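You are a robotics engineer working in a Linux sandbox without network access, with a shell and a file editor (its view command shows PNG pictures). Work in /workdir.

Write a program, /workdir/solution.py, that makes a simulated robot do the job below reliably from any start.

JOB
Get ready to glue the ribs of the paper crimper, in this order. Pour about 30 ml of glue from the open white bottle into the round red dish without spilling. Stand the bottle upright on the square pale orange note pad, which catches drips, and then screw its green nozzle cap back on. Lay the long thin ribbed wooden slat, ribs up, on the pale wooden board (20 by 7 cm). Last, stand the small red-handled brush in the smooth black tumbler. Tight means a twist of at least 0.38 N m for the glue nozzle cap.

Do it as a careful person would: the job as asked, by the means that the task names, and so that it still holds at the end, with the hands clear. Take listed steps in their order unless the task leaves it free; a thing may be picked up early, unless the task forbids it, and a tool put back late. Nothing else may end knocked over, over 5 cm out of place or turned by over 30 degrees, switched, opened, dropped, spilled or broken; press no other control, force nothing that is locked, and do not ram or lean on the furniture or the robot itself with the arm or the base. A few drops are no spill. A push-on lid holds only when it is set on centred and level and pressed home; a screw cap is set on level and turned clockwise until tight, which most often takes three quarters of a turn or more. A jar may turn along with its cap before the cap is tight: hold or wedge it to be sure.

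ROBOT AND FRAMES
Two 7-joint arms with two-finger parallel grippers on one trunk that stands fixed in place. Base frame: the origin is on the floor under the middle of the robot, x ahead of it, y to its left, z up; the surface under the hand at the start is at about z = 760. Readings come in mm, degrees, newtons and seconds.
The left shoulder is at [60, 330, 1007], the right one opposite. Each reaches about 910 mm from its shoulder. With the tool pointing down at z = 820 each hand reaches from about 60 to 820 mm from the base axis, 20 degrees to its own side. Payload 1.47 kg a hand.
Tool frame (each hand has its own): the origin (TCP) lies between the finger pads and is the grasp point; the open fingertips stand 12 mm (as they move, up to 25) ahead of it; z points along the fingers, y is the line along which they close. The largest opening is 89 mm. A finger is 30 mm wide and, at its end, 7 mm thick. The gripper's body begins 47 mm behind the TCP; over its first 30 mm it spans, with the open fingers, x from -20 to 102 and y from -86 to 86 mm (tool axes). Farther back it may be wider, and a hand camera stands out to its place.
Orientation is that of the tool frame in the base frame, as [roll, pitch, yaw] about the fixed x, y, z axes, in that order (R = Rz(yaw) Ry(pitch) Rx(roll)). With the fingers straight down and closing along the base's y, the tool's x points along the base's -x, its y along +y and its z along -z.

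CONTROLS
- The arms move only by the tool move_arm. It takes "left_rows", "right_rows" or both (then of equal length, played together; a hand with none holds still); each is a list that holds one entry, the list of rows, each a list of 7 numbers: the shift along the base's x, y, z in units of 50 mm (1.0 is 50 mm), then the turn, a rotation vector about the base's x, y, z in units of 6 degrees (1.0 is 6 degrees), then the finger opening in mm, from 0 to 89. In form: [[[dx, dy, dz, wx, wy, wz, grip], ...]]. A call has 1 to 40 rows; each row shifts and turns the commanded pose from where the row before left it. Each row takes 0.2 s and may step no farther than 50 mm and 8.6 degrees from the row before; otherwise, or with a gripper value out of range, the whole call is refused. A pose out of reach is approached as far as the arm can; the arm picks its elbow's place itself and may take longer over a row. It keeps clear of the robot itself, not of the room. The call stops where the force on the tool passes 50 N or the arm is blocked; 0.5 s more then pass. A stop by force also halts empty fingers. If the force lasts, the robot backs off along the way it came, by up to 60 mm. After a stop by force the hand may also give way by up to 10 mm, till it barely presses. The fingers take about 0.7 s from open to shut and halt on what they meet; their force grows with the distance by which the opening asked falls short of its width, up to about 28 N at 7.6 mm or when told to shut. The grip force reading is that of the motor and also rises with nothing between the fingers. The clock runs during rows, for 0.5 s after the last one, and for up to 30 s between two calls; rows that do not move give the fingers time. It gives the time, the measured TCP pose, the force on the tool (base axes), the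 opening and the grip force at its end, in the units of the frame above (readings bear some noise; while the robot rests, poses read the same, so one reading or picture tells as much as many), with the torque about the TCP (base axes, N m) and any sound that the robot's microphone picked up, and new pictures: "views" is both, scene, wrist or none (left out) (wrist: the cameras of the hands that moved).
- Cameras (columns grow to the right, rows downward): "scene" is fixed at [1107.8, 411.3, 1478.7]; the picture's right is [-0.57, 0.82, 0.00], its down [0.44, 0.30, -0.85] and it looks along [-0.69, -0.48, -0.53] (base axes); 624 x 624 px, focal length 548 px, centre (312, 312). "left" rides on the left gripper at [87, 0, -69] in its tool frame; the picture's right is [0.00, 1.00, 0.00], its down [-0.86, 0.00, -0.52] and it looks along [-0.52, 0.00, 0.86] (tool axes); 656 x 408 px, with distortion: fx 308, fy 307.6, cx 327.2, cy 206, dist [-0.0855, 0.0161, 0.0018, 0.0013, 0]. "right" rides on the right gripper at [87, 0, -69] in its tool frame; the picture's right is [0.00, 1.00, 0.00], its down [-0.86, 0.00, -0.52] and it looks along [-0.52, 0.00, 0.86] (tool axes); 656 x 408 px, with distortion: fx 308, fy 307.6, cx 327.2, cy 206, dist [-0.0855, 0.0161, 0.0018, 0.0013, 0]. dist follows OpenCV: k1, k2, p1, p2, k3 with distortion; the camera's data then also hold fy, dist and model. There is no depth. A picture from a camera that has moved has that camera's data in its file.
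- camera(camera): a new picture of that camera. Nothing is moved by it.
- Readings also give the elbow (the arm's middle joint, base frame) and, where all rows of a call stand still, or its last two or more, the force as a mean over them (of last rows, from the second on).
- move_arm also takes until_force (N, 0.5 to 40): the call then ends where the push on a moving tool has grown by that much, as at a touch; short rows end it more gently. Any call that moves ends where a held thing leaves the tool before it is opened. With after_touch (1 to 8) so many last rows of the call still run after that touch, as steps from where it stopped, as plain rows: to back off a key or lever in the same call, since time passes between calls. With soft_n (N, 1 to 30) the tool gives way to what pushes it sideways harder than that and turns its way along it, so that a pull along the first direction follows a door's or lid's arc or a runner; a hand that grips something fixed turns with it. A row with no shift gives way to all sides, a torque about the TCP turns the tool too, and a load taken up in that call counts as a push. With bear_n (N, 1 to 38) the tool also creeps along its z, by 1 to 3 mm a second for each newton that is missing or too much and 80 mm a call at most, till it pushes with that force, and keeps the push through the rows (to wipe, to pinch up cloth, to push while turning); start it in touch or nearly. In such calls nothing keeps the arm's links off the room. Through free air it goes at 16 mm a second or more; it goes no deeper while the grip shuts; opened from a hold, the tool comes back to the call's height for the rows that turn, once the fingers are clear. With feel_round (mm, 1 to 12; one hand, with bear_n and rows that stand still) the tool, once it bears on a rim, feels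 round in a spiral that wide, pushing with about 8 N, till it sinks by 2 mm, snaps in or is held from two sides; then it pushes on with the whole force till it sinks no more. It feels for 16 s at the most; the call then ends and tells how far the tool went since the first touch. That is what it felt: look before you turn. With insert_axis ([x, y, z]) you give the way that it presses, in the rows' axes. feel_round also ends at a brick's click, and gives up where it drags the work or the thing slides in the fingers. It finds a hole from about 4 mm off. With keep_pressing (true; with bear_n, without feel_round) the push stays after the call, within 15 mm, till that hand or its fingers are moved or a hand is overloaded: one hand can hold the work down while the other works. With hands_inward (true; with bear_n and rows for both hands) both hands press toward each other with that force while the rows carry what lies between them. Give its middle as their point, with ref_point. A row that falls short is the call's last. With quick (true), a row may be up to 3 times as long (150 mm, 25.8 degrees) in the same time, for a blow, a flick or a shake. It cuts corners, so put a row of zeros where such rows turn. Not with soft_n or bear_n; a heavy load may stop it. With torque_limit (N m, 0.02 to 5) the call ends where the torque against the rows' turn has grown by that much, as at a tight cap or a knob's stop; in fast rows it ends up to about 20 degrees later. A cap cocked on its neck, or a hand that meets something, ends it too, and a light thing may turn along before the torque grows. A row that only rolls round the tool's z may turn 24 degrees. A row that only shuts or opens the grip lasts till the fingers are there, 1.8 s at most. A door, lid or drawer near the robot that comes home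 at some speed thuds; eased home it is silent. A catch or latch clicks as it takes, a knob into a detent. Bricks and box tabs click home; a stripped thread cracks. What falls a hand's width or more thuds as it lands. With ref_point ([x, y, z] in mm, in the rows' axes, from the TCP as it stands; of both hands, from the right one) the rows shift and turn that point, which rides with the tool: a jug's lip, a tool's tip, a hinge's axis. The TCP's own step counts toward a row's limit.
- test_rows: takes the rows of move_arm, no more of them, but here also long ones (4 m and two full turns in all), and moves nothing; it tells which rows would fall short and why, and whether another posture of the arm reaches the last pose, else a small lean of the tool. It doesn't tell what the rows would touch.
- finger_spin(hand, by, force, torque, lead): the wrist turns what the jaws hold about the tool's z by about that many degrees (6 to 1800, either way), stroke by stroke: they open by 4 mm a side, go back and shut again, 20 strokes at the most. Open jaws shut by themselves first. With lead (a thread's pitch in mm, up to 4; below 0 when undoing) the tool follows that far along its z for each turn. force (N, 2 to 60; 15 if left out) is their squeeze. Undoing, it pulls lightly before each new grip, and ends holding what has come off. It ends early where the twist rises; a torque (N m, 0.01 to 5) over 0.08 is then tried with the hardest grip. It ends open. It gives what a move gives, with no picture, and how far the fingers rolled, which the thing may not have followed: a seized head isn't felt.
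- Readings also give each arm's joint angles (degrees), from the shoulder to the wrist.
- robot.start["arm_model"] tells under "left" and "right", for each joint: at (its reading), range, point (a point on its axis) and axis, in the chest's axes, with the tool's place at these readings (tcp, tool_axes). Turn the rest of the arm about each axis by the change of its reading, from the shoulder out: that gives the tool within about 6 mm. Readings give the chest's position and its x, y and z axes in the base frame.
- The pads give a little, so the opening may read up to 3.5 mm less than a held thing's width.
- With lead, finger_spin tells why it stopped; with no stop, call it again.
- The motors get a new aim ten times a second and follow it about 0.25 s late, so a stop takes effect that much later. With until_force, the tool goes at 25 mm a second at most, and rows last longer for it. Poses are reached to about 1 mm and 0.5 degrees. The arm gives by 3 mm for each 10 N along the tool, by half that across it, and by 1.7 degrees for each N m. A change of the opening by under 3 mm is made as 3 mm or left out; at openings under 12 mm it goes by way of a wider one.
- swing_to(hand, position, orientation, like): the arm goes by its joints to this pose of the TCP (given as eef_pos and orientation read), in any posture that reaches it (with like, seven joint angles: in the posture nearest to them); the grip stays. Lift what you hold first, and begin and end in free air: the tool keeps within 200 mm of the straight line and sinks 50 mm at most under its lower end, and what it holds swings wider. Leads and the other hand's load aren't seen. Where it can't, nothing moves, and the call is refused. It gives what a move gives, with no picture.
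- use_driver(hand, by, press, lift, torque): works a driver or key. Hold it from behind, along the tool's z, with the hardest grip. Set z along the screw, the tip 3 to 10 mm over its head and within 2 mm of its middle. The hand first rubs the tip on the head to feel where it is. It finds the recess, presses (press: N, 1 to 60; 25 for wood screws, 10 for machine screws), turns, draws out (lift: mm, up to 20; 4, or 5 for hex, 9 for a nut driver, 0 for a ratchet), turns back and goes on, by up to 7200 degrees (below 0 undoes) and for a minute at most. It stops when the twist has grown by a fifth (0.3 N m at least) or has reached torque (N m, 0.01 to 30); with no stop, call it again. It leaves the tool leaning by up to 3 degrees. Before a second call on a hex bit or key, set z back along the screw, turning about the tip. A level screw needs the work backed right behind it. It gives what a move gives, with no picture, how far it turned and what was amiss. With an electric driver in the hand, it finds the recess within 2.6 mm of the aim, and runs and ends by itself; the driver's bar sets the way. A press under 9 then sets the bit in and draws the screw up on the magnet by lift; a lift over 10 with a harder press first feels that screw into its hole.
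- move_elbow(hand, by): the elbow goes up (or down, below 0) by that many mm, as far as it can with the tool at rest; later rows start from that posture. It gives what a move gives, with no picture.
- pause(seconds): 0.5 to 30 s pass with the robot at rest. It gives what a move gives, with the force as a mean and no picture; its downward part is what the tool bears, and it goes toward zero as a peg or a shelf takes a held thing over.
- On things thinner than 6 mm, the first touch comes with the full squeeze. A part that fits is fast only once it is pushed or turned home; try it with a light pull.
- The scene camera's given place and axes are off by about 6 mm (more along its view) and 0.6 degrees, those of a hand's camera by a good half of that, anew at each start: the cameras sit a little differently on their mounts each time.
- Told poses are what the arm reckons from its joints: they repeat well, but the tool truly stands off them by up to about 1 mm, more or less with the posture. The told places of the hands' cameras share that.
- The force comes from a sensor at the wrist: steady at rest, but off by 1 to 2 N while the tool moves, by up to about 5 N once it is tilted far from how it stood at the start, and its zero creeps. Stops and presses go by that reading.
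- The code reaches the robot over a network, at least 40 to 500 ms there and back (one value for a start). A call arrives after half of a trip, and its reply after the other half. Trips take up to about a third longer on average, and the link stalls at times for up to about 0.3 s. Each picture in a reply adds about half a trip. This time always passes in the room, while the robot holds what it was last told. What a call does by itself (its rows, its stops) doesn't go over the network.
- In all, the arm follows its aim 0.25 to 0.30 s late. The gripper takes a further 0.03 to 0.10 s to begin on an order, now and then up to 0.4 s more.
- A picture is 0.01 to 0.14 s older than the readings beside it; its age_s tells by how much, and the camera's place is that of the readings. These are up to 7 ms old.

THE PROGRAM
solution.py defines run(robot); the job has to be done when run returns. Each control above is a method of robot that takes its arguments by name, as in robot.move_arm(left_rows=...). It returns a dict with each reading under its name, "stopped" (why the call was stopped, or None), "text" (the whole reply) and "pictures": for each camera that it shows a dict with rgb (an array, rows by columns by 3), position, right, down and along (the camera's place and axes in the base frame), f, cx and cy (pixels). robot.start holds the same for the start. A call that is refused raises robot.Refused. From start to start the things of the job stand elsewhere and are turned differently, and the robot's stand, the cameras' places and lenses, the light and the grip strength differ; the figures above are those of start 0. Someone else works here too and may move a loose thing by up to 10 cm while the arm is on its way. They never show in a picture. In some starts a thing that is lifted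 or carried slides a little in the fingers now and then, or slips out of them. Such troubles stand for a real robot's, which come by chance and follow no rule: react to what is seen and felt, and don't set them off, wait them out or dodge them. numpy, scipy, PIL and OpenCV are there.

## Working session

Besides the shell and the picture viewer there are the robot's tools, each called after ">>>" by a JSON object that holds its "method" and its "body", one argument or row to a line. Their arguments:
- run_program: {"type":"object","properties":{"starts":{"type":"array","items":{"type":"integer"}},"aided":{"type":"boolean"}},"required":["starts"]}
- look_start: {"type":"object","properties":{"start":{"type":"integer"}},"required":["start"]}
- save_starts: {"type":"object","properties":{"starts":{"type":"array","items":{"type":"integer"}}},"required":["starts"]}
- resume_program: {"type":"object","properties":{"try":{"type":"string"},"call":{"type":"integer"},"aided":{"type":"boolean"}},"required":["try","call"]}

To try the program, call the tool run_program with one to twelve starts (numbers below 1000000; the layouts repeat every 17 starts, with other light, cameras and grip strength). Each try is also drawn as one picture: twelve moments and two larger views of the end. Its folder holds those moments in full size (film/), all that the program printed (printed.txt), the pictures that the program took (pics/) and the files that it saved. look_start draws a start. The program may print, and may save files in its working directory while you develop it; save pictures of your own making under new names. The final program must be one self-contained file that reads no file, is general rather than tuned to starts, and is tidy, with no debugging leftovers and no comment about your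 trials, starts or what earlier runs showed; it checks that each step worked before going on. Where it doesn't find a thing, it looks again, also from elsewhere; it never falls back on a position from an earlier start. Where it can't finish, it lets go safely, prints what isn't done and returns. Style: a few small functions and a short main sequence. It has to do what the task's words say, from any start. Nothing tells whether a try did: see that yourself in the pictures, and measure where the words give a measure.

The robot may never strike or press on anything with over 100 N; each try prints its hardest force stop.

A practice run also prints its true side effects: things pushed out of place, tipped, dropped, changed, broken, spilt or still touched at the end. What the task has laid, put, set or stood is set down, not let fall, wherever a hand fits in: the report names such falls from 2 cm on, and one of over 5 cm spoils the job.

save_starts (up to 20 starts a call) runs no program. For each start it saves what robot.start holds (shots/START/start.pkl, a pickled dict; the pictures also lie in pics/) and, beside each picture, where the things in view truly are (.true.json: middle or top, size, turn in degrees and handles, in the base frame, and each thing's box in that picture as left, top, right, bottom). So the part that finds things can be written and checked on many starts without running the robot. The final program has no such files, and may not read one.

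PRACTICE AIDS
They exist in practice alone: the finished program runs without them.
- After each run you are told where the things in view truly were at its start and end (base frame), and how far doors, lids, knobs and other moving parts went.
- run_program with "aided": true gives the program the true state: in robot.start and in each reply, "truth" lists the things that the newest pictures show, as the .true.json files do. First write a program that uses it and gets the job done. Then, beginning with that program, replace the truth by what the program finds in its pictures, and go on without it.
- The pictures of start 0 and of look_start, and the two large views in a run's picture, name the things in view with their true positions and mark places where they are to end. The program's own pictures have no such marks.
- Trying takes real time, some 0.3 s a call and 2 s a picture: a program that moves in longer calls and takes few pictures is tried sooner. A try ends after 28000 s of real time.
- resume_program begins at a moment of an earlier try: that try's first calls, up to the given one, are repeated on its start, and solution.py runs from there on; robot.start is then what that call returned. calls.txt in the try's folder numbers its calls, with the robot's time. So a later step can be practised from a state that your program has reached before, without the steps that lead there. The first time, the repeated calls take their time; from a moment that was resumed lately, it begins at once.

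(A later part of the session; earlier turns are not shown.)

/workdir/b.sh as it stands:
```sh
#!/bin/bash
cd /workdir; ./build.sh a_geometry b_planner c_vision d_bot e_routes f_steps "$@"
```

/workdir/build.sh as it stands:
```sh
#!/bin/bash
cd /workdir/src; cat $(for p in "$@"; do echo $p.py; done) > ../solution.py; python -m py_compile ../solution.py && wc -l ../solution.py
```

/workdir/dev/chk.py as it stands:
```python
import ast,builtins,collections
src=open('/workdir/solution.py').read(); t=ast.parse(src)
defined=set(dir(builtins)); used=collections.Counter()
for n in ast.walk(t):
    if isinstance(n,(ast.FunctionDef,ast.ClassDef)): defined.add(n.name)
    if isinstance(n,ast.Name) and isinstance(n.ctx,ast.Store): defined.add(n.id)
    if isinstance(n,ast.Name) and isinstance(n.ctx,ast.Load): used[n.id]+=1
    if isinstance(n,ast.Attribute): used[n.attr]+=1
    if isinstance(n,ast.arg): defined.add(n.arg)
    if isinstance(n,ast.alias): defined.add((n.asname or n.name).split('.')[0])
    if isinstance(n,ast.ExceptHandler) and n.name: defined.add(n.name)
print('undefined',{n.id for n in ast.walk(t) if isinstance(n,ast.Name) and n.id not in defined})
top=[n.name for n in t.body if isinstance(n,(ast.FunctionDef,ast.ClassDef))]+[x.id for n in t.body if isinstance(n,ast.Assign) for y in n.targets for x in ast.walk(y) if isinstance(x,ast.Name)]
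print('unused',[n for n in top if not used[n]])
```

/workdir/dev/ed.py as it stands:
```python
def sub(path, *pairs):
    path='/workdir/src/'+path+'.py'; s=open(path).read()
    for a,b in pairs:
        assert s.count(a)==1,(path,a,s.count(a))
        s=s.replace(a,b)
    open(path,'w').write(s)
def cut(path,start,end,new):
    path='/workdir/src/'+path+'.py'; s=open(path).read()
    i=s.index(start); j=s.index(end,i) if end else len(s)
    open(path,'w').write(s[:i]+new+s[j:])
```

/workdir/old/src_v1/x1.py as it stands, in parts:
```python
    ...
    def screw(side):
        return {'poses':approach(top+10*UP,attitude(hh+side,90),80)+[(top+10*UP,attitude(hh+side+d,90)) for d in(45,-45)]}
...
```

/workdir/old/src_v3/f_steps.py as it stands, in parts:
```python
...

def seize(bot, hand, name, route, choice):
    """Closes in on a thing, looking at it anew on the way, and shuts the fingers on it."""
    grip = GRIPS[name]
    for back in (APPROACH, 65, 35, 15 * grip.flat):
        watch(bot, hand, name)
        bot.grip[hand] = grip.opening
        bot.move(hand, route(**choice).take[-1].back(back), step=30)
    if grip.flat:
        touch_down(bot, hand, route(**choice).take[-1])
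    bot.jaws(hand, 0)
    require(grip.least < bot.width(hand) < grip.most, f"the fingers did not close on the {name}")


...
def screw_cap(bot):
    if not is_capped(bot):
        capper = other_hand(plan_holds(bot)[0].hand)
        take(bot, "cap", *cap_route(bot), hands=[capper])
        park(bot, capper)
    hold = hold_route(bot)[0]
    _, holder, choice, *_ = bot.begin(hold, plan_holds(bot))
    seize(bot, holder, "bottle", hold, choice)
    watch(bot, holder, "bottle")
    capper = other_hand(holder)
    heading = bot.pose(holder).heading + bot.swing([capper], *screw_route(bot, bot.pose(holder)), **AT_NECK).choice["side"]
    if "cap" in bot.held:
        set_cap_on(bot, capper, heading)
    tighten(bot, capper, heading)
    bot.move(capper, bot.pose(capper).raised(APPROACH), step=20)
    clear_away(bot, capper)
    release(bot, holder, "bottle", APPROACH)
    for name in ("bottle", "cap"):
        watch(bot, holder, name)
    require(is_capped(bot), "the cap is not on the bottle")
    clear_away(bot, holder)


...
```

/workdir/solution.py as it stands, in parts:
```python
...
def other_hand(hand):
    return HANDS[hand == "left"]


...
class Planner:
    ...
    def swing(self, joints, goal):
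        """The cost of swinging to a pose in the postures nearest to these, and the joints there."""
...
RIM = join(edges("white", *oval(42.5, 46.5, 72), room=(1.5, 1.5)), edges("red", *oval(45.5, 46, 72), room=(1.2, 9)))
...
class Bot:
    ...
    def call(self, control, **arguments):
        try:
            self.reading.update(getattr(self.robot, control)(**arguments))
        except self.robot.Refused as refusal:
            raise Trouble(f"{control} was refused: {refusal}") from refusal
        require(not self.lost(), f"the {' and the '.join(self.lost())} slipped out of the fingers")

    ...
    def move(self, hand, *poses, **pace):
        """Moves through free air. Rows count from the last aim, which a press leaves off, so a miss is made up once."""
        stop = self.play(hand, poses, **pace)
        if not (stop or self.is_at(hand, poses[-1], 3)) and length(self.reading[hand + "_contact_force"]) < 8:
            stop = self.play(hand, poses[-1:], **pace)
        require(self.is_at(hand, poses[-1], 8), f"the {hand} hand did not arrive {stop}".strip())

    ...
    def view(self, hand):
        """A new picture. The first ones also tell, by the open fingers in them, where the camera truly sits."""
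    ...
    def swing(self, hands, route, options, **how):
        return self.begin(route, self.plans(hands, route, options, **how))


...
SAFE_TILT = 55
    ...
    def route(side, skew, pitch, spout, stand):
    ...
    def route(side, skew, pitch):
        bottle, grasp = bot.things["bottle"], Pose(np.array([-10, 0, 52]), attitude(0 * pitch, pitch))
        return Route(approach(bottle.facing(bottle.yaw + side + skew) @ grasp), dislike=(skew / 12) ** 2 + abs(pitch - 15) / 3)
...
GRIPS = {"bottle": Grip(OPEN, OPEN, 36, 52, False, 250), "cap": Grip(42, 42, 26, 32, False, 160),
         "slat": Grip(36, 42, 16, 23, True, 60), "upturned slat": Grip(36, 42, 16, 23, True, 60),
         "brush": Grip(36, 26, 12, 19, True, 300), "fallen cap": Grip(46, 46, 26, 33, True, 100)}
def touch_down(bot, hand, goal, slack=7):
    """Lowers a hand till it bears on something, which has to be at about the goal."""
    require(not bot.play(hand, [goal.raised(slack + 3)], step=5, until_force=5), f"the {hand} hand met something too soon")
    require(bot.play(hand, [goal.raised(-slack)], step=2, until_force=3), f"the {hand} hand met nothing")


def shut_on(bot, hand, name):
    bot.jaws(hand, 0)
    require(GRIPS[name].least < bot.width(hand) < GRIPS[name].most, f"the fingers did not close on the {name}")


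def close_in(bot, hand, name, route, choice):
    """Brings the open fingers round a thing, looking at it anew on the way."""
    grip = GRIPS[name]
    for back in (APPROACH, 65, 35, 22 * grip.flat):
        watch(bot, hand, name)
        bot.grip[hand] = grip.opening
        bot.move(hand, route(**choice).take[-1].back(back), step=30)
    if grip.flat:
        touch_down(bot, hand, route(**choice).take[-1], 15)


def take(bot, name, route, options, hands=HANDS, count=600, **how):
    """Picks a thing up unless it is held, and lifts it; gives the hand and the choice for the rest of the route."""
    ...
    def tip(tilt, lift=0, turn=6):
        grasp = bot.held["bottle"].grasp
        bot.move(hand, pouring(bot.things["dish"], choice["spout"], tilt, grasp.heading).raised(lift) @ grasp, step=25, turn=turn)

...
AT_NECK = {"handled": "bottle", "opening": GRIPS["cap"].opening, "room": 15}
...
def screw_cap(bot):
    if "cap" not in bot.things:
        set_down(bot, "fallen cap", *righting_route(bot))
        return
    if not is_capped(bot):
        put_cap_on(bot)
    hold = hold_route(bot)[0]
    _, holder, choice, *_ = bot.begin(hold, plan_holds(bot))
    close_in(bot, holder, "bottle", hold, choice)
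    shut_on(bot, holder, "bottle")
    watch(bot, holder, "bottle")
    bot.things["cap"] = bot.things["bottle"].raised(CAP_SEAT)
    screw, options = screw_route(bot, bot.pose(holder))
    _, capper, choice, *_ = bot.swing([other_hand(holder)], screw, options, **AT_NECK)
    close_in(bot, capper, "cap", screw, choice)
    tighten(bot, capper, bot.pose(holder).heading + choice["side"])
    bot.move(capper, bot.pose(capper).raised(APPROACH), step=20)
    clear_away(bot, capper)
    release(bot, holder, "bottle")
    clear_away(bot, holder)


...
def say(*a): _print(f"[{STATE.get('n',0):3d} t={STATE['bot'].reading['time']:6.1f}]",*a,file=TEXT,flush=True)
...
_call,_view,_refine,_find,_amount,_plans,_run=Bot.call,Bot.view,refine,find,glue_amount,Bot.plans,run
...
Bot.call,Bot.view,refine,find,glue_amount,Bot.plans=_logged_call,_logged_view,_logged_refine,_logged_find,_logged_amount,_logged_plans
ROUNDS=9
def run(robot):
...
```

```bash
cd /workdir/dev && export OMP_NUM_THREADS=1 OPENBLAS_NUM_THREADS=1 && python - <<'EOF'
from ed import *
sub('f_steps',
('''def close_in(bot, hand, name, route, choice):
    """Brings the open fingers round a thing, looking at it anew on the way."""''',
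'''def seize(bot, hand, name, route, choice):
    """Closes in on a thing, looking at it anew on the way, and shuts the fingers on it."""'''),
('''        touch_down(bot, hand, route(**choice).take[-1], 15)
''','''        touch_down(bot, hand, route(**choice).take[-1], 15)
    shut_on(bot, hand, name)
'''),
('''        close_in(bot, hand, name, route, choice)
        shut_on(bot, hand, name)
''','''        seize(bot, hand, name, route, choice)
'''),
('''    close_in(bot, holder, "bottle", hold, choice)
    shut_on(bot, holder, "bottle")
''','''    seize(bot, holder, "bottle", hold, choice)
'''),
('''    close_in(bot, capper, "cap", screw, choice)
''','''    bot.grip[capper] = GRIPS["cap"].opening
    bot.move(capper, *screw(**choice).take[1:], step=20)
'''),
('''    _, capper, choice, *_ = bot.swing([other_hand(holder)], screw, options, **AT_NECK)
''','''    _, capper, choice, *_ = bot.swing([other_hand(holder)], screw, options, **AT_NECK)
'''))
sub('z_dev',('''ROUNDS=9''','''_meter=meter_out
def meter_out(bot,hand,tip):
    _meter(bot,hand,tip); tip(SAFE_TILT+10); bot.call('pause',seconds=4); v=bot.view(hand)
    say('FINAL GLUE',round(_amount(v,_refine([v],RIM,bot.things['dish'],(3,3,2,0,0,0),16).pose),1),'at stop',round(bot.glue,1))
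ROUNDS=10'''))
EOF
cd ..; ./b.sh z_dev; python dev/chk.py; sed -n '/^def screw_cap/,/^def stroke/p' solution.py
```

```text
1429 ../solution.py
undefined set()
unused []
def screw_cap(bot):
    if "cap" not in bot.things:
        set_down(bot, "fallen cap", *righting_route(bot))
        del bot.things["fallen cap"]
        return
    if not is_capped(bot):
        put_cap_on(bot)
    hold = hold_route(bot)[0]
    _, holder, choice, *_ = bot.begin(hold, plan_holds(bot))
    seize(bot, holder, "bottle", hold, choice)
    watch(bot, holder, "bottle")
    bot.things["cap"] = bot.things["bottle"].raised(CAP_SEAT)
    screw, options = screw_route(bot, bot.pose(holder))
    _, capper, choice, *_ = bot.swing([other_hand(holder)], screw, options, **AT_NECK)
    bot.grip[capper] = GRIPS["cap"].opening
    bot.move(capper, *screw(**choice).take[1:], step=20)
    tighten(bot, capper, bot.pose(holder).heading + choice["side"])
    bot.move(capper, bot.pose(capper).raised(APPROACH), step=20)
    clear_away(bot, capper)
    release(bot, holder, "bottle")
    clear_away(bot, holder)


def stroke(bot, hand, heading, angle, pace):
```

>>> {"method": "run_program", "body": {
  "starts": [209,211,214,219],
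  "aided": true
}}

```text
start 209: the program ran to its end; ended at 675 s after 331 calls; force stops 0; side effects: none; picture: runs/034_start209/film.png
truly, at the start (base frame, mm): white glue bottle middle [371.0, 104.0, 823.0], turned 93.0 degrees; glue dish middle [414.0, 291.0, 783.0], turned 158.0 degrees; sticky notes middle [458.0, 39.0, 765.0], turned 85.0 degrees; three-rib crimper slat middle [701.0, 38.0, 762.0], turned 90.0 degrees; scrap board middle [527.0, -140.0, 766.0], turned 85.0 degrees; glue brush middle [336.0, -236.0, 765.0], turned 68.0 degrees; black tumbler middle [634.0, -48.0, 823.0], turned -79.0 degrees; glue nozzle cap middle [410.0, -50.0, 783.0], turned 90.0 degrees; stapler arm middle [535.0, 271.0, 801.0], turned to -0.0 degrees (shut 0.0, open 9.0); glue stick cap middle [430.0, 480.0, 842.0], turned 90.0 degrees; stapler middle [535.0, 270.0, 776.0], turned 98.0 degrees; glue stick middle [430.0, 480.0, 804.0], turned 90.0 degrees
truly, at the end (base frame, mm): white glue bottle middle [458.0, 52.0, 833.0], turned 107.0 degrees; glue dish middle [414.0, 291.0, 783.0], turned 158.0 degrees; sticky notes middle [459.0, 39.0, 765.0], turned 85.0 degrees; three-rib crimper slat middle [524.0, -139.0, 774.0], turned 85.0 degrees; scrap board middle [527.0, -140.0, 766.0], turned 85.0 degrees; glue brush middle [644.0, -32.0, 848.0], turned 49.0 degrees; black tumbler middle [634.0, -48.0, 823.0], turned -79.0 degrees; glue stick cap middle [430.0, 480.0, 842.0], turned 90.0 degrees; glue stick middle [430.0, 480.0, 804.0], turned 90.0 degrees; bone folder middle [340.0, 530.0, 763.0], turned 90.0 degrees; finished prop bag middle [500.0, -600.0, 783.0]; yardstick middle [270.0, 650.0, 761.0], turned 90.0 degrees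; spring clamp arm middle [382.0, 699.0, 773.0], turned to -0.0 degrees (shut 0.0, open 36.0); spring clamp middle [413.0, 695.0, 773.0], turned 90.0 degrees; stapler arm middle [535.0, 271.0, 801.0], turned to -0.0 degrees (shut 0.0, open 9.0); stapler middle [535.0, 270.0, 776.0], turned 98.0 degrees
truly, parts that move: stapler arm turns from 0 (shut) to 9 (open) degrees: -0 at the start, -0 to -0 on the way, -0 at the end; binder clip handle turns from 0 (shut) to 42 (open) degrees: -0 at the start, -0 to -0 on the way, -0 at the end; binder clip handle turns from 0 (shut) to 42 (open) degrees: -0 at the start, -0 to -0 on the way, -0 at the end; spring clamp arm turns from 0 (shut) to 36 (open) degrees: -0 at the start, -0 to -0 on the way, -0 at the end; binder clip handle turns from 0 (shut) to 42 (open) degrees: -0 at the start, -0 to -0 on the way, -0 at the end
[29] Beginning again: the bottle slipped out of the fingers.
[331] Done, with about 31 ml of glue in the dish.

start 211: the program ran to its end; ended at 579 s after 342 calls; force stops 0; side effects: none; picture: runs/034_start211/film.png
truly, at the start (base frame, mm): white glue bottle middle [572.0, 70.0, 823.0], turned 149.0 degrees; glue dish middle [370.0, 119.0, 783.0], turned -156.0 degrees; sticky notes middle [370.0, -70.0, 765.0], turned -21.0 degrees; three-rib crimper slat middle [785.0, -90.0, 763.0], turned -166.0 degrees; scrap board middle [594.0, -129.0, 766.0], turned -89.0 degrees; glue brush middle [423.0, -242.0, 765.0], turned 133.0 degrees; black tumbler middle [727.0, 94.0, 823.0], turned 51.0 degrees
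truly, at the end (base frame, mm): white glue bottle middle [374.0, -69.0, 833.0], turned 146.0 degrees; glue dish middle [370.0, 119.0, 783.0], turned -156.0 degrees; sticky notes middle [371.0, -70.0, 765.0], turned -21.0 degrees; three-rib crimper slat middle [593.0, -128.0, 774.0], turned 91.0 degrees; scrap board middle [594.0, -129.0, 766.0], turned -89.0 degrees; glue brush middle [716.0, 83.0, 847.0], turned -129.0 degrees; black tumbler middle [727.0, 94.0, 823.0], turned 51.0 degrees; glue stick cap middle [480.0, 480.0, 842.0], turned 90.0 degrees; glue stick middle [480.0, 480.0, 804.0], turned 90.0 degrees; bone folder middle [390.0, 530.0, 763.0], turned 90.0 degrees; yardstick middle [320.0, 650.0, 761.0], turned 90.0 degrees; spring clamp arm middle [432.0, 699.0, 773.0], turned to -0.0 degrees (shut 0.0, open 36.0); finished prop bag middle [550.0, -600.0, 783.0]; spring clamp middle [463.0, 695.0, 773.0], turned 90.0 degrees
truly, parts that move: stapler arm turns from 0 (shut) to 9 (open) degrees: -0 at the start, -0 to -0 on the way, -0 at the end; binder clip handle turns from 0 (shut) to 42 (open) degrees: -0 at the start, -0 to -0 on the way, -0 at the end; binder clip handle turns from 0 (shut) to 42 (open) degrees: -0 at the start, -0 to -0 on the way, -0 at the end; spring clamp arm turns from 0 (shut) to 36 (open) degrees: -0 at the start, -0 to -0 on the way, -0 at the end; binder clip handle turns from 0 (shut) to 42 (open) degrees: -0 at the start, -0 to -0 on the way, -0 at the end; left glasses arm turns from 0 (shut) to 72 (open) degrees: 0 at the start, 0 to 0 on the way, 0 at the end
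[232] Beginning again: the slat slipped out of the fingers.
[342] Done, with about 31 ml of glue in the dish.

start 214: the program ran to its end; ended at 545 s after 328 calls; force stops 0; side effects: none; picture: runs/034_start214/film.png
truly, at the start (base frame, mm): white glue bottle middle [718.0, -1.0, 823.0], turned -176.0 degrees; glue dish middle [438.0, 88.0, 783.0], turned 172.0 degrees; sticky notes middle [302.0, 9.0, 765.0], turned 30.0 degrees; three-rib crimper slat middle [695.0, -120.0, 762.0], turned -8.0 degrees; scrap board middle [531.0, -286.0, 766.0], turned -132.0 degrees; glue brush middle [302.0, -125.0, 765.0], turned 14.0 degrees; black tumbler middle [565.0, 100.0, 823.0], turned -70.0 degrees; glue nozzle cap middle [410.0, -50.0, 783.0], turned 90.0 degrees
truly, at the end (base frame, mm): white glue bottle middle [298.0, 13.0, 833.0], turned -127.0 degrees; glue dish middle [438.0, 88.0, 783.0], turned 172.0 degrees; sticky notes middle [302.0, 9.0, 765.0], turned 30.0 degrees; three-rib crimper slat middle [532.0, -285.0, 774.0], turned -132.0 degrees; scrap board middle [531.0, -286.0, 766.0], turned -132.0 degrees; glue brush middle [558.0, 85.0, 846.0], turned -104.0 degrees; black tumbler middle [565.0, 100.0, 823.0], turned -70.0 degrees; glue stick cap middle [430.0, 480.0, 842.0], turned 90.0 degrees; glue stick middle [430.0, 480.0, 804.0], turned 90.0 degrees; bone folder middle [340.0, 530.0, 763.0], turned 90.0 degrees; finished prop bag middle [500.0, -600.0, 783.0]; yardstick middle [270.0, 650.0, 761.0], turned 90.0 degrees; spring clamp arm middle [382.0, 699.0, 773.0], turned to -0.0 degrees (shut 0.0, open 36.0); spring clamp middle [413.0, 695.0, 773.0], turned 90.0 degrees; stapler arm middle [535.0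, 272.0, 801.0], turned to -0.0 degrees (shut 0.0, open 9.0); stapler middle [535.0, 270.0, 776.0], turned 98.0 degrees
truly, parts that move: stapler arm turns from 0 (shut) to 9 (open) degrees: -0 at the start, -0 to -0 on the way, -0 at the end; binder clip handle turns from 0 (shut) to 42 (open) degrees: -0 at the start, -0 to -0 on the way, -0 at the end; binder clip handle turns from 0 (shut) to 42 (open) degrees: -0 at the start, -0 to -0 on the way, -0 at the end; left glasses arm turns from 0 (shut) to 72 (open) degrees: 0 at the start, 0 to 0 on the way, 0 at the end; spring clamp arm turns from 0 (shut) to 36 (open) degrees: -0 at the start, -0 to -0 on the way, -0 at the end; binder clip handle turns from 0 (shut) to 42 (open) degrees: -0 at the start, -0 to -0 on the way, -0 at the end
[328] Done, with about 32 ml of glue in the dish.

start 219: the program ran to its end; ended at 618 s after 352 calls; force stops 0; side effects: none; picture: runs/034_start219/film.png
truly, at the start (base frame, mm): white glue bottle middle [695.0, -51.0, 823.0], turned -56.0 degrees; glue dish middle [345.0, 28.0, 783.0], turned -94.0 degrees; sticky notes middle [490.0, 210.0, 765.0], turned 122.0 degrees; three-rib crimper slat middle [725.0, -251.0, 762.0], turned 95.0 degrees; scrap board middle [650.0, -241.0, 766.0], turned 93.0 degrees; glue brush middle [488.0, -206.0, 765.0], turned 123.0 degrees; black tumbler middle [552.0, 11.0, 823.0], turned 79.0 degrees; stapler arm middle [585.0, 222.0, 801.0], turned to -0.0 degrees (shut 0.0, open 9.0); glue nozzle cap middle [460.0, -100.0, 783.0], turned 90.0 degrees; stapler middle [585.0, 220.0, 776.0], turned 98.0 degrees; glue stick cap middle [480.0, 430.0, 842.0], turned 90.0 degrees; glue stick middle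 [480.0, 430.0, 804.0], turned 90.0 degrees
truly, at the end (base frame, mm): white glue bottle middle [495.0, 212.0, 833.0], turned -90.0 degrees; glue dish middle [345.0, 28.0, 783.0], turned -94.0 degrees; sticky notes middle [491.0, 210.0, 765.0], turned 122.0 degrees; three-rib crimper slat middle [651.0, -240.0, 774.0], turned -87.0 degrees; scrap board middle [650.0, -241.0, 766.0], turned 93.0 degrees; glue brush middle [553.0, -8.0, 847.0], turned -89.0 degrees; black tumbler middle [552.0, 11.0, 823.0], turned 79.0 degrees; glue stick cap middle [480.0, 430.0, 842.0], turned 90.0 degrees; glue stick middle [480.0, 430.0, 804.0], turned 90.0 degrees; bone folder middle [390.0, 480.0, 763.0], turned 90.0 degrees; yardstick middle [320.0, 600.0, 761.0], turned 90.0 degrees; spring clamp arm middle [432.0, 649.0, 773.0], turned to -0.0 degrees (shut 0.0, open 36.0); spring clamp middle [463.0, 645.0, 773.0], turned 90.0 degrees; glue nozzle cap middle [495.0, 212.0, 907.0], turned -170.0 degrees; finished prop bag middle [550.0, -650.0, 783.0]
truly, parts that move: stapler arm turns from 0 (shut) to 9 (open) degrees: -0 at the start, -0 to -0 on the way, -0 at the end; binder clip handle turns from 0 (shut) to 42 (open) degrees: -0 at the start, -0 to -0 on the way, -0 at the end; binder clip handle turns from 0 (shut) to 42 (open) degrees: -0 at the start, -0 to -0 on the way, -0 at the end; left glasses arm turns from 0 (shut) to 72 (open) degrees: 0 at the start, 0 to 0 on the way, 0 at the end; spring clamp arm turns from 0 (shut) to 36 (open) degrees: -0 at the start, -0 to -0 on the way, -0 at the end; binder clip handle turns from 0 (shut) to 42 (open) degrees: -0 at the start, -0 to -0 on the way, -0 at the end
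[241] Beginning again: the slat slipped out of the fingers.
[352] Done, with about 31 ml of glue in the dish.
```

```bash
cd /workdir; ls runs | tail -12; for d in runs/034_*; do echo == $d; grep -E "FINAL GLUE|POSTURE" $d/log.txt; cat $d/printed.txt | tail -20; done
```

```text
031_start210
031_start212
031_start213
032_start210
033_start208
033_start212
033_start215
033_start216
034_start209
034_start211
034_start214
034_start219
== runs/034_start209
[  3 t=   9.3] POSTURE survey/go_to/swing/begin right [51.0, 6.0, -34.0, 112.0, -10.0, 35.0, 24.0] -> [43.0, 5.0, -26.0, 112.0, -11.0, 35.0, 24.0]
[132 t= 233.9] FINAL GLUE 30.4 at stop 29.9
[282 t= 555.0] POSTURE survey/go_to/swing/begin right [98.0, -91.0, -33.0, 151.0, -68.0, 108.0, 69.0] -> [86.0, -84.0, -34.0, 152.0, -63.0, 96.0, 64.0]
[29] Beginning again: the bottle slipped out of the fingers.
[331] Done, with about 31 ml of glue in the dish.
== runs/034_start211
[105 t= 124.7] FINAL GLUE 0.0 at stop 29.9
[324 t= 554.2] POSTURE stand_brush/clear_away/park/go_to/swing/begin right [24.0, 90.0, -149.0, 113.0, 57.0, 142.0, -106.0] -> [38.0, 81.0, -142.0, 116.0, 52.0, 129.0, -96.0]
[335 t= 571.6] POSTURE survey/go_to/swing/begin right [162.0, 91.0, -143.0, 145.0, 46.0, 89.0, -4.0] -> [77.0, -54.0, -4.0, 147.0, -32.0, 74.0, 69.0]
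[232] Beginning again: the slat slipped out of the fingers.
[342] Done, with about 31 ml of glue in the dish.
== runs/034_start214
[  3 t=   8.5] POSTURE survey/go_to/swing/begin right [51.0, 6.0, -34.0, 112.0, -9.0, 35.0, 24.0] -> [42.0, 5.0, -26.0, 112.0, -11.0, 35.0, 24.0]
[117 t= 139.2] FINAL GLUE 0.0 at stop 30.8
[136 t= 176.1] POSTURE survey/go_to/swing/begin left [146.0, -97.0, -52.0, 108.0, -117.0, 115.0, 55.0] -> [134.0, -77.0, -66.0, 106.0, -98.0, 95.0, 61.0]
[297 t= 499.8] POSTURE stand_brush/stand_by/swing/begin right [126.0, -98.0, -68.0, 86.0, -26.0, 77.0, -65.0] -> [121.0, -66.0, -96.0, 86.0, 16.0, 75.0, -91.0]
[328] Done, with about 32 ml of glue in the dish.
== runs/034_start219
[113 t= 144.6] FINAL GLUE 0.0 at stop 29.0
[172 t= 262.4] POSTURE screw_cap/begin right [80.0, 1.0, -33.0, 128.0, 144.0, 24.0, -150.0] -> [67.0, 1.0, -19.0, 128.0, 144.0, 24.0, -150.0]
[241] Beginning again: the slat slipped out of the fingers.
[352] Done, with about 31 ml of glue in the dish.
```

```bash
cd /workdir; cat b.sh; wc -l src/*.py; cat src/a_geometry.py src/b_planner.py
```

```text
#!/bin/bash
cd /workdir; ./build.sh a_geometry b_planner c_vision d_bot e_routes f_steps "$@"
  111 src/a_geometry.py
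  181 src/b_planner.py
  307 src/c_vision.py
  126 src/d_bot.py
   21 src/dev_log.py
  149 src/e_routes.py
  480 src/f_steps.py
   25 src/x3.py
    2 src/x4.py
   11 src/x5.py
    1 src/x6.py
   12 src/x7.py
   75 src/z_dev.py
 1501 total
"""Gets ready to glue the crimper's ribs: pours glue, caps the bottle, lays out the slat, stands up the brush.

Lengths are in mm and angles in degrees. A thing's frame has its origin under its middle, x along it and z up.
"""
from collections import namedtuple
from contextlib import suppress

import cv2
import numpy as np
from scipy import ndimage
from scipy.spatial.transform import Rotation

TABLE = 760.0
HOVER = TABLE + 250
HANDS = ("left", "right")
OPEN = 89.0
AHEAD, LEFT, UP = np.eye(3)
RANDOM = np.random.default_rng(0)


class Trouble(Exception):
    """A step did not go as planned and has to be begun again."""


def require(condition, complaint):
    if not condition:
        raise Trouble(complaint)


# ---------------------------------------------------------------- geometry

def column(value):
    return np.asarray(value, float)[..., None]


def length(vector):
    return np.linalg.norm(vector, axis=-1)


def level(heading):
    """The horizontal unit vector with this heading."""
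    angle = np.radians(heading)
    return np.stack([np.cos(angle), np.sin(angle), 0 * angle], -1)


def bearing(vector):
    return np.degrees(np.arctan2(vector[..., 1], vector[..., 0]))


def wrap(angle, period=360):
    return (angle + period / 2) % period - period / 2


def upright(yaw):
    return np.stack([level(yaw), level(yaw + 90), 0 * level(yaw) + UP], -1)


def attitude(heading, pitch):
    """Tool axes that point along heading, pitched down, and close horizontally; the camera is above or ahead."""
    ahead, angle = level(heading), column(np.radians(pitch))
    z = np.cos(angle) * ahead - np.sin(angle) * UP
    x = np.sin(angle) * ahead + np.cos(angle) * UP
    return np.stack([x, np.cross(z, x), z], -1)


def turned(axes, vector):
    return np.einsum("...ij,...j->...i", axes, vector)


def turn_between(first, second):
    return Rotation.from_matrix(second @ np.swapaxes(first, -1, -2)).as_rotvec(degrees=True)


def turn_matrix(vector):
    return Rotation.from_rotvec(vector, degrees=True).as_matrix()


class Pose(namedtuple("Pose", "position axes")):
    """A place and the axes there, or many of them at once. outer @ inner takes a pose out of the frame of outer."""

    def __matmul__(self, inner):
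        return Pose(self.position + turned(self.axes, inner.position), self.axes @ inner.axes)

    def inverse(self):
        axes = np.swapaxes(self.axes, -1, -2)
        return Pose(-turned(axes, self.position), axes)

    def place(self, points):
        return self.position[..., None, :] + points @ np.swapaxes(self.axes, -1, -2)

    def raised(self, height):
        return Pose(self.position + column(height) * UP, self.axes)

    def at(self, z):
        return self.raised(z - self.position[..., 2])

    def back(self, distance):
        return Pose(self.position - distance * self.axes[..., 2], self.axes)

    def facing(self, yaw):
        return Pose(self.position, upright(yaw))

    @property
    def yaw(self):
        return bearing(self.axes[..., 1]) - 90

    @property
    def heading(self):
        """Of a tool: the heading of its attitude."""
        return self.yaw + 180


# ---------------------------------------------------------------- arm model and planning

FINGER_BALLS = [(0, 4, 8, 14), (0, 6, -16, 15)]
LINK_BALLS = [(0, 22, -45, 15), (0, 26, -70, 16)]
BODY_BALLS = [(0, 27, -68, 24), (0, -27, -68, 24), (0, 18, -105, 35), (0, -18, -105, 35), (0, 0, -145, 48),
              (-38, 0, -90, 20), (-38, 0, -108, 20), (93, 0, -79, 21), (72, 0, -112, 16), (55, 0, -140, 16),
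              (0, 0, -190, 43), (0, 0, -228, 42), (0, 0, -265, 42)]
FINGERS = 2 * len(FINGER_BALLS)
CAP_BALLS = np.array([(0, 0, 15, 16)])
SLAT_BALLS = np.linspace((-135, 0, 2, 11), (135, 0, 2, 11), 10)
LOAD_BALLS = {"bottle": np.array([(0, 0, 26, 29), (0, 0, 66, 29), (0, 0, 111, 16)]), "slat": SLAT_BALLS, "upturned slat": SLAT_BALLS,
              "cap": CAP_BALLS, "fallen cap": CAP_BALLS, "brush": np.linspace((-78, 0, 5, 10), (72, 0, 5, 10), 6)}
POSTS = {"bottle": [(29, 90), (15, 158)], "cap": [(15, 46)], "fallen cap": [(20, 33)], "dish": [(45, 46)], "tumbler": [(37, 125)]}
TRUNK = [(-50, 0, 50, 2000), (60, 330, 70, 1050), (60, -330, 70, 1050)]
STRETCH = 647

Route = namedtuple("Route", "take carry leave grasp dislike", defaults=([], [], None, 0))
Route.__doc__ = "Tool poses before, with and after a load, the tool's pose in the load's frame, and an extra cost."
Plan = namedtuple("Plan", "cost hand choice first last planner")


def other_hand(hand):
    return HANDS[hand == "left"]


def tool_balls(opening):
    """Spheres (x, y, z, radius) that cover the gripper, in the tool frame; the fingers come first."""
    jaws = [(x, side * (y + opening / 2), z, r) for x, y, z, r in FINGER_BALLS + LINK_BALLS for side in (1, -1)]
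    return np.array(jaws + BODY_BALLS)


class Arm:
    """The kinematics of one arm, for many sets of joint angles at once."""

    def __init__(self, start, hand):
        model, chest = start["arm_model"][hand], np.array(start["chest position"])
        self.sign = 1 if hand == "left" else -1
        self.zero, self.limits = np.array(model["at"]), np.array(model["range"])
        self.points, self.axes = np.array(model["point"]) + chest, np.array(model["axis"])
        self.tcp, self.tool = np.array(model["tcp"]) + chest, np.array(model["tool_axes"]).T

    def forward(self, joints):
        """The tool's pose, and a point and the direction of each joint's axis."""
        turn, shift, points, axes = np.tile(np.eye(3), (len(joints), 1, 1)), 0, [], []
        for angle, point, axis in zip((joints - self.zero).T, self.points, self.axes):
            points.append(turn @ point + shift)
            axes.append(turn @ axis)
            turn = turn @ turn_matrix(column(angle) * axis / length(axis))
            shift = points[-1] - turn @ point
        return Pose(turn @ self.tcp + shift, turn @ self.tool), np.stack(points, 1), np.stack(axes, 1)

    def follow(self, joints, goal, steps):
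        """Moves the joints to a pose with the least motion, as the robot does; gives them and the miss."""
        for _ in range(steps):
            tool, points, hinges = self.forward(joints)
            miss = np.hstack([goal.position - tool.position, 150 * np.cross(tool.axes, goal.axes, axis=1).sum(2)])
            rates = np.concatenate([np.cross(hinges, tool.position[:, None] - points), 300 * hinges], 2)
            pull = np.linalg.solve(rates.transpose(0, 2, 1) @ rates + 20 * np.eye(6), miss[..., None])
            step = np.degrees(rates @ pull)[..., 0]
            joints = joints + step / np.maximum(1, abs(step).max(1, keepdims=True) / 40)
        return joints, length(miss) + 1000 * (np.einsum("nij,nij->n", tool.axes, goal.axes) < 2)

    def hull(self, joints, opening):
        """Centres and radii of spheres that cover the gripper and the arm, and the stretch of the arm."""
        tool, points, hinges = self.forward(joints)
        shoulder, elbow, wrist = points[:, 1], points[:, 3], points[:, 5]
        upper, knee, fore, side = (self.sign * hinges[:, i] for i in (2, 3, 4, 5))
        links = [(wrist, 48), (wrist + 65 * side, 46), (wrist + 65 * side + 60 * fore, 42),
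                 (wrist + 40 * side + 120 * fore, 45), (wrist + 180 * fore, 46), (wrist + 240 * fore, 48),
                 (wrist + 300 * fore, 52), (elbow, 55), (elbow + 65 * knee, 50), (shoulder - 200 * upper, 58),
                 (shoulder - 120 * upper, 62)]
        balls = tool_balls(opening)
        centres = np.concatenate([tool.place(balls[:, :3]), np.stack([centre for centre, _ in links], 1)], 1)
        return centres, np.r_[balls[:, 3], [radius for _, radius in links]], length(wrist - shoulder)


def post_gap(centres, posts):
    """The distance of points from upright cylinders (x, y, radius, top)."""
    gap = np.full(centres.shape[:-1], 999.0)
    for x, y, radius, top in posts:
        out, over = np.hypot(centres[..., 0] - x, centres[..., 1] - y) - radius, centres[..., 2] - top
        gap = np.minimum(gap, np.hypot(out.clip(0), over.clip(0)) + np.maximum(out, over).clip(None, 0))
    return gap


def ball_gap(centres, radii, others, other_radii):
    squares = (centres ** 2).sum(-1)[..., None] + (others ** 2).sum(-1)[..., None, :]
    apart = np.sqrt((squares - 2 * centres @ np.swapaxes(others, -1, -2)).clip(0))
    return (apart - radii[:, None] - other_radii).min((-1, -2))


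def lack(margin, wanted):
    """A cost that is 0 with the wanted margin and 1 with none."""
    return (1 - margin / wanted).clip(0) ** 2


class Planner:
    """Searches for the posture and the free choices with which an arm can follow a route and keep clear."""

    def __init__(self, bot, hand, opening=OPEN, handled=None, into=None, room=40, beside=None):
        self.hand, self.arm, self.now, self.opening, self.clutter = hand, bot.arms[hand], bot.joints(hand), opening, bot.clutter
        self.other, self.room, self.load = bot.hull(other_hand(hand), beside), room, LOAD_BALLS.get(handled)
        self.posts = bot.posts(name for name in POSTS if name not in (handled, into))
        self.touched = bot.posts([into])

    def strain(self, joints, load=None):
        """How badly postures lack room: 0 is ample, from 10 on something touches."""
        centres, radii, stretch = self.arm.hull(joints, self.opening)
        body, body_radii, tool = centres[:, FINGERS:], radii[FINGERS:], slice(0, len(radii) - 11)
        solid = (post_gap(centres, self.posts) - radii).min(1)
        solid = np.minimum(solid, (post_gap(centres[:, :-4], TRUNK) - radii[:-4]).min(1) - 10)
        solid = np.minimum(solid, (body[..., 2] - body_radii).min(1) - TABLE)
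        solid = np.minimum(solid, ball_gap(centres[:, tool], radii[tool], centres[:, -6:], radii[-6:]))
        loose = (self.clutter(centres) - radii).min(1)
        if load is not None:
            solid = np.minimum(solid, (post_gap(load, self.posts) - self.load[:, 3]).min(1))
            loose = np.minimum(loose, (self.clutter(load) - self.load[:, 3]).min(1))
        near = (post_gap(body, self.touched) - body_radii).min(1) + 8
        spare = np.minimum(joints - self.arm.limits[:, 0], self.arm.limits[:, 1] - joints).min(1)
        hard = (lack(solid, 30) + lack(near, 15) + lack(ball_gap(centres, radii, *self.other), self.room)
                + lack(spare - 3, 15) + lack(STRETCH - stretch, 25))
        return 10 * hard + np.minimum(4 * lack(loose, 25), 8 - loose.clip(None, 0) / 50)

    def swing(self, joints, goal):
        """The cost of swinging to a pose in the postures nearest to these, and the joints there."""
        joints, miss = self.arm.follow(joints, goal, 22)
        joints = wrap(joints - self.arm.limits.mean(1)) + self.arm.limits.mean(1)
        cost = np.where(miss < 1, self.strain(joints), 99)
        for share in np.linspace(0.15, 0.85, 6):
            alive = cost < 10
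            between = self.now + share * (joints[alive] - self.now)
            cost[alive] = np.maximum(cost[alive], self.strain(between).clip(0, 20) / 4)
        return cost, joints

    def play(self, route, joints, swing):
        """The cost of each variant of a route, and the joints at its beginning and end."""
        def spread(pose):
            return Pose(np.broadcast_to(pose.position, (len(joints), 3)), np.broadcast_to(pose.axes, (len(joints), 3, 3)))

        poses = [spread(pose) for pose in route.take + route.carry + route.leave]
        cost, first = self.swing(joints, poses[0]) if swing else (np.zeros(len(joints)), joints)
        joints, here = first.copy(), self.arm.forward(first)[0]
        for leg, goal in enumerate(poses):
            shift, turn = goal.position - here.position, turn_between(here.axes, goal.axes)
            steps = 0 if swing and not leg else int(max(length(shift).max() / 70, length(turn).max() / 15)) + 1
            for share in np.linspace(0, 1, steps + 1)[1:]:
                i = np.flatnonzero(cost < 10)
                if not len(i):
                    break
                tool = Pose(here.position + share * shift, turn_matrix(share * turn) @ here.axes)
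                after, miss = self.arm.follow(joints[i], Pose(tool.position[i], tool.axes[i]), 3)
                loaded = 0 <= leg - len(route.take) < len(route.carry)
                load = (tool @ route.grasp.inverse()).place(self.load[:, :3])[i] if loaded else None
                haste = abs(after - joints[i]).max(1) / (8 + (length(shift[i]) / 5 + length(turn[i])) / steps)
                cost[i] = np.maximum(cost[i], self.strain(after, load) + (miss / 2) ** 2 + 3 * (haste - 1).clip(0) ** 2)
                joints[i] = after
            here = goal
        return np.where(cost < 10, cost + abs(first - self.now).sum(1) / 1000 + route.dislike, np.inf), first, joints

    def search(self, route, options, swing, count):
        """Tries choices at random, then varies the best of them; gives those that work, the best first."""
        choice = {name: RANDOM.choice(values, count) for name, values in options.items()}
        seeds = RANDOM.uniform(*self.arm.limits.T, (count, 7)) * [0.7, 0.5, 0.7, 1, 1, 1, 1]
        seeds[:count // 8 if swing else count] = self.now
        found = []
        for _ in range(3 if swing else 1):
            cost, first, last = self.play(route(**choice), seeds, swing)
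            found += [Plan(cost[i], self.hand, {name: values[i] for name, values in choice.items()}, first[i], last[i], self)
                      for i in np.argsort(cost)[:12] if cost[i] < np.inf]
            found.sort(key=lambda plan: plan.cost)
            if found and found[0].cost < 0.6:
                break
            if found:
                count, parents = 300, [found[i] for i in RANDOM.integers(min(len(found), 12), size=300)]
                seeds = np.array([parent.first for parent in parents]) + RANDOM.normal(0, 12, (count, 7))
            choice = {name: RANDOM.choice(values, count) for name, values in options.items()}
            for name in choice if found else ():
                choice[name] = np.where(RANDOM.random(count) < 0.3, choice[name], [parent.choice[name] for parent in parents])
        return found
```

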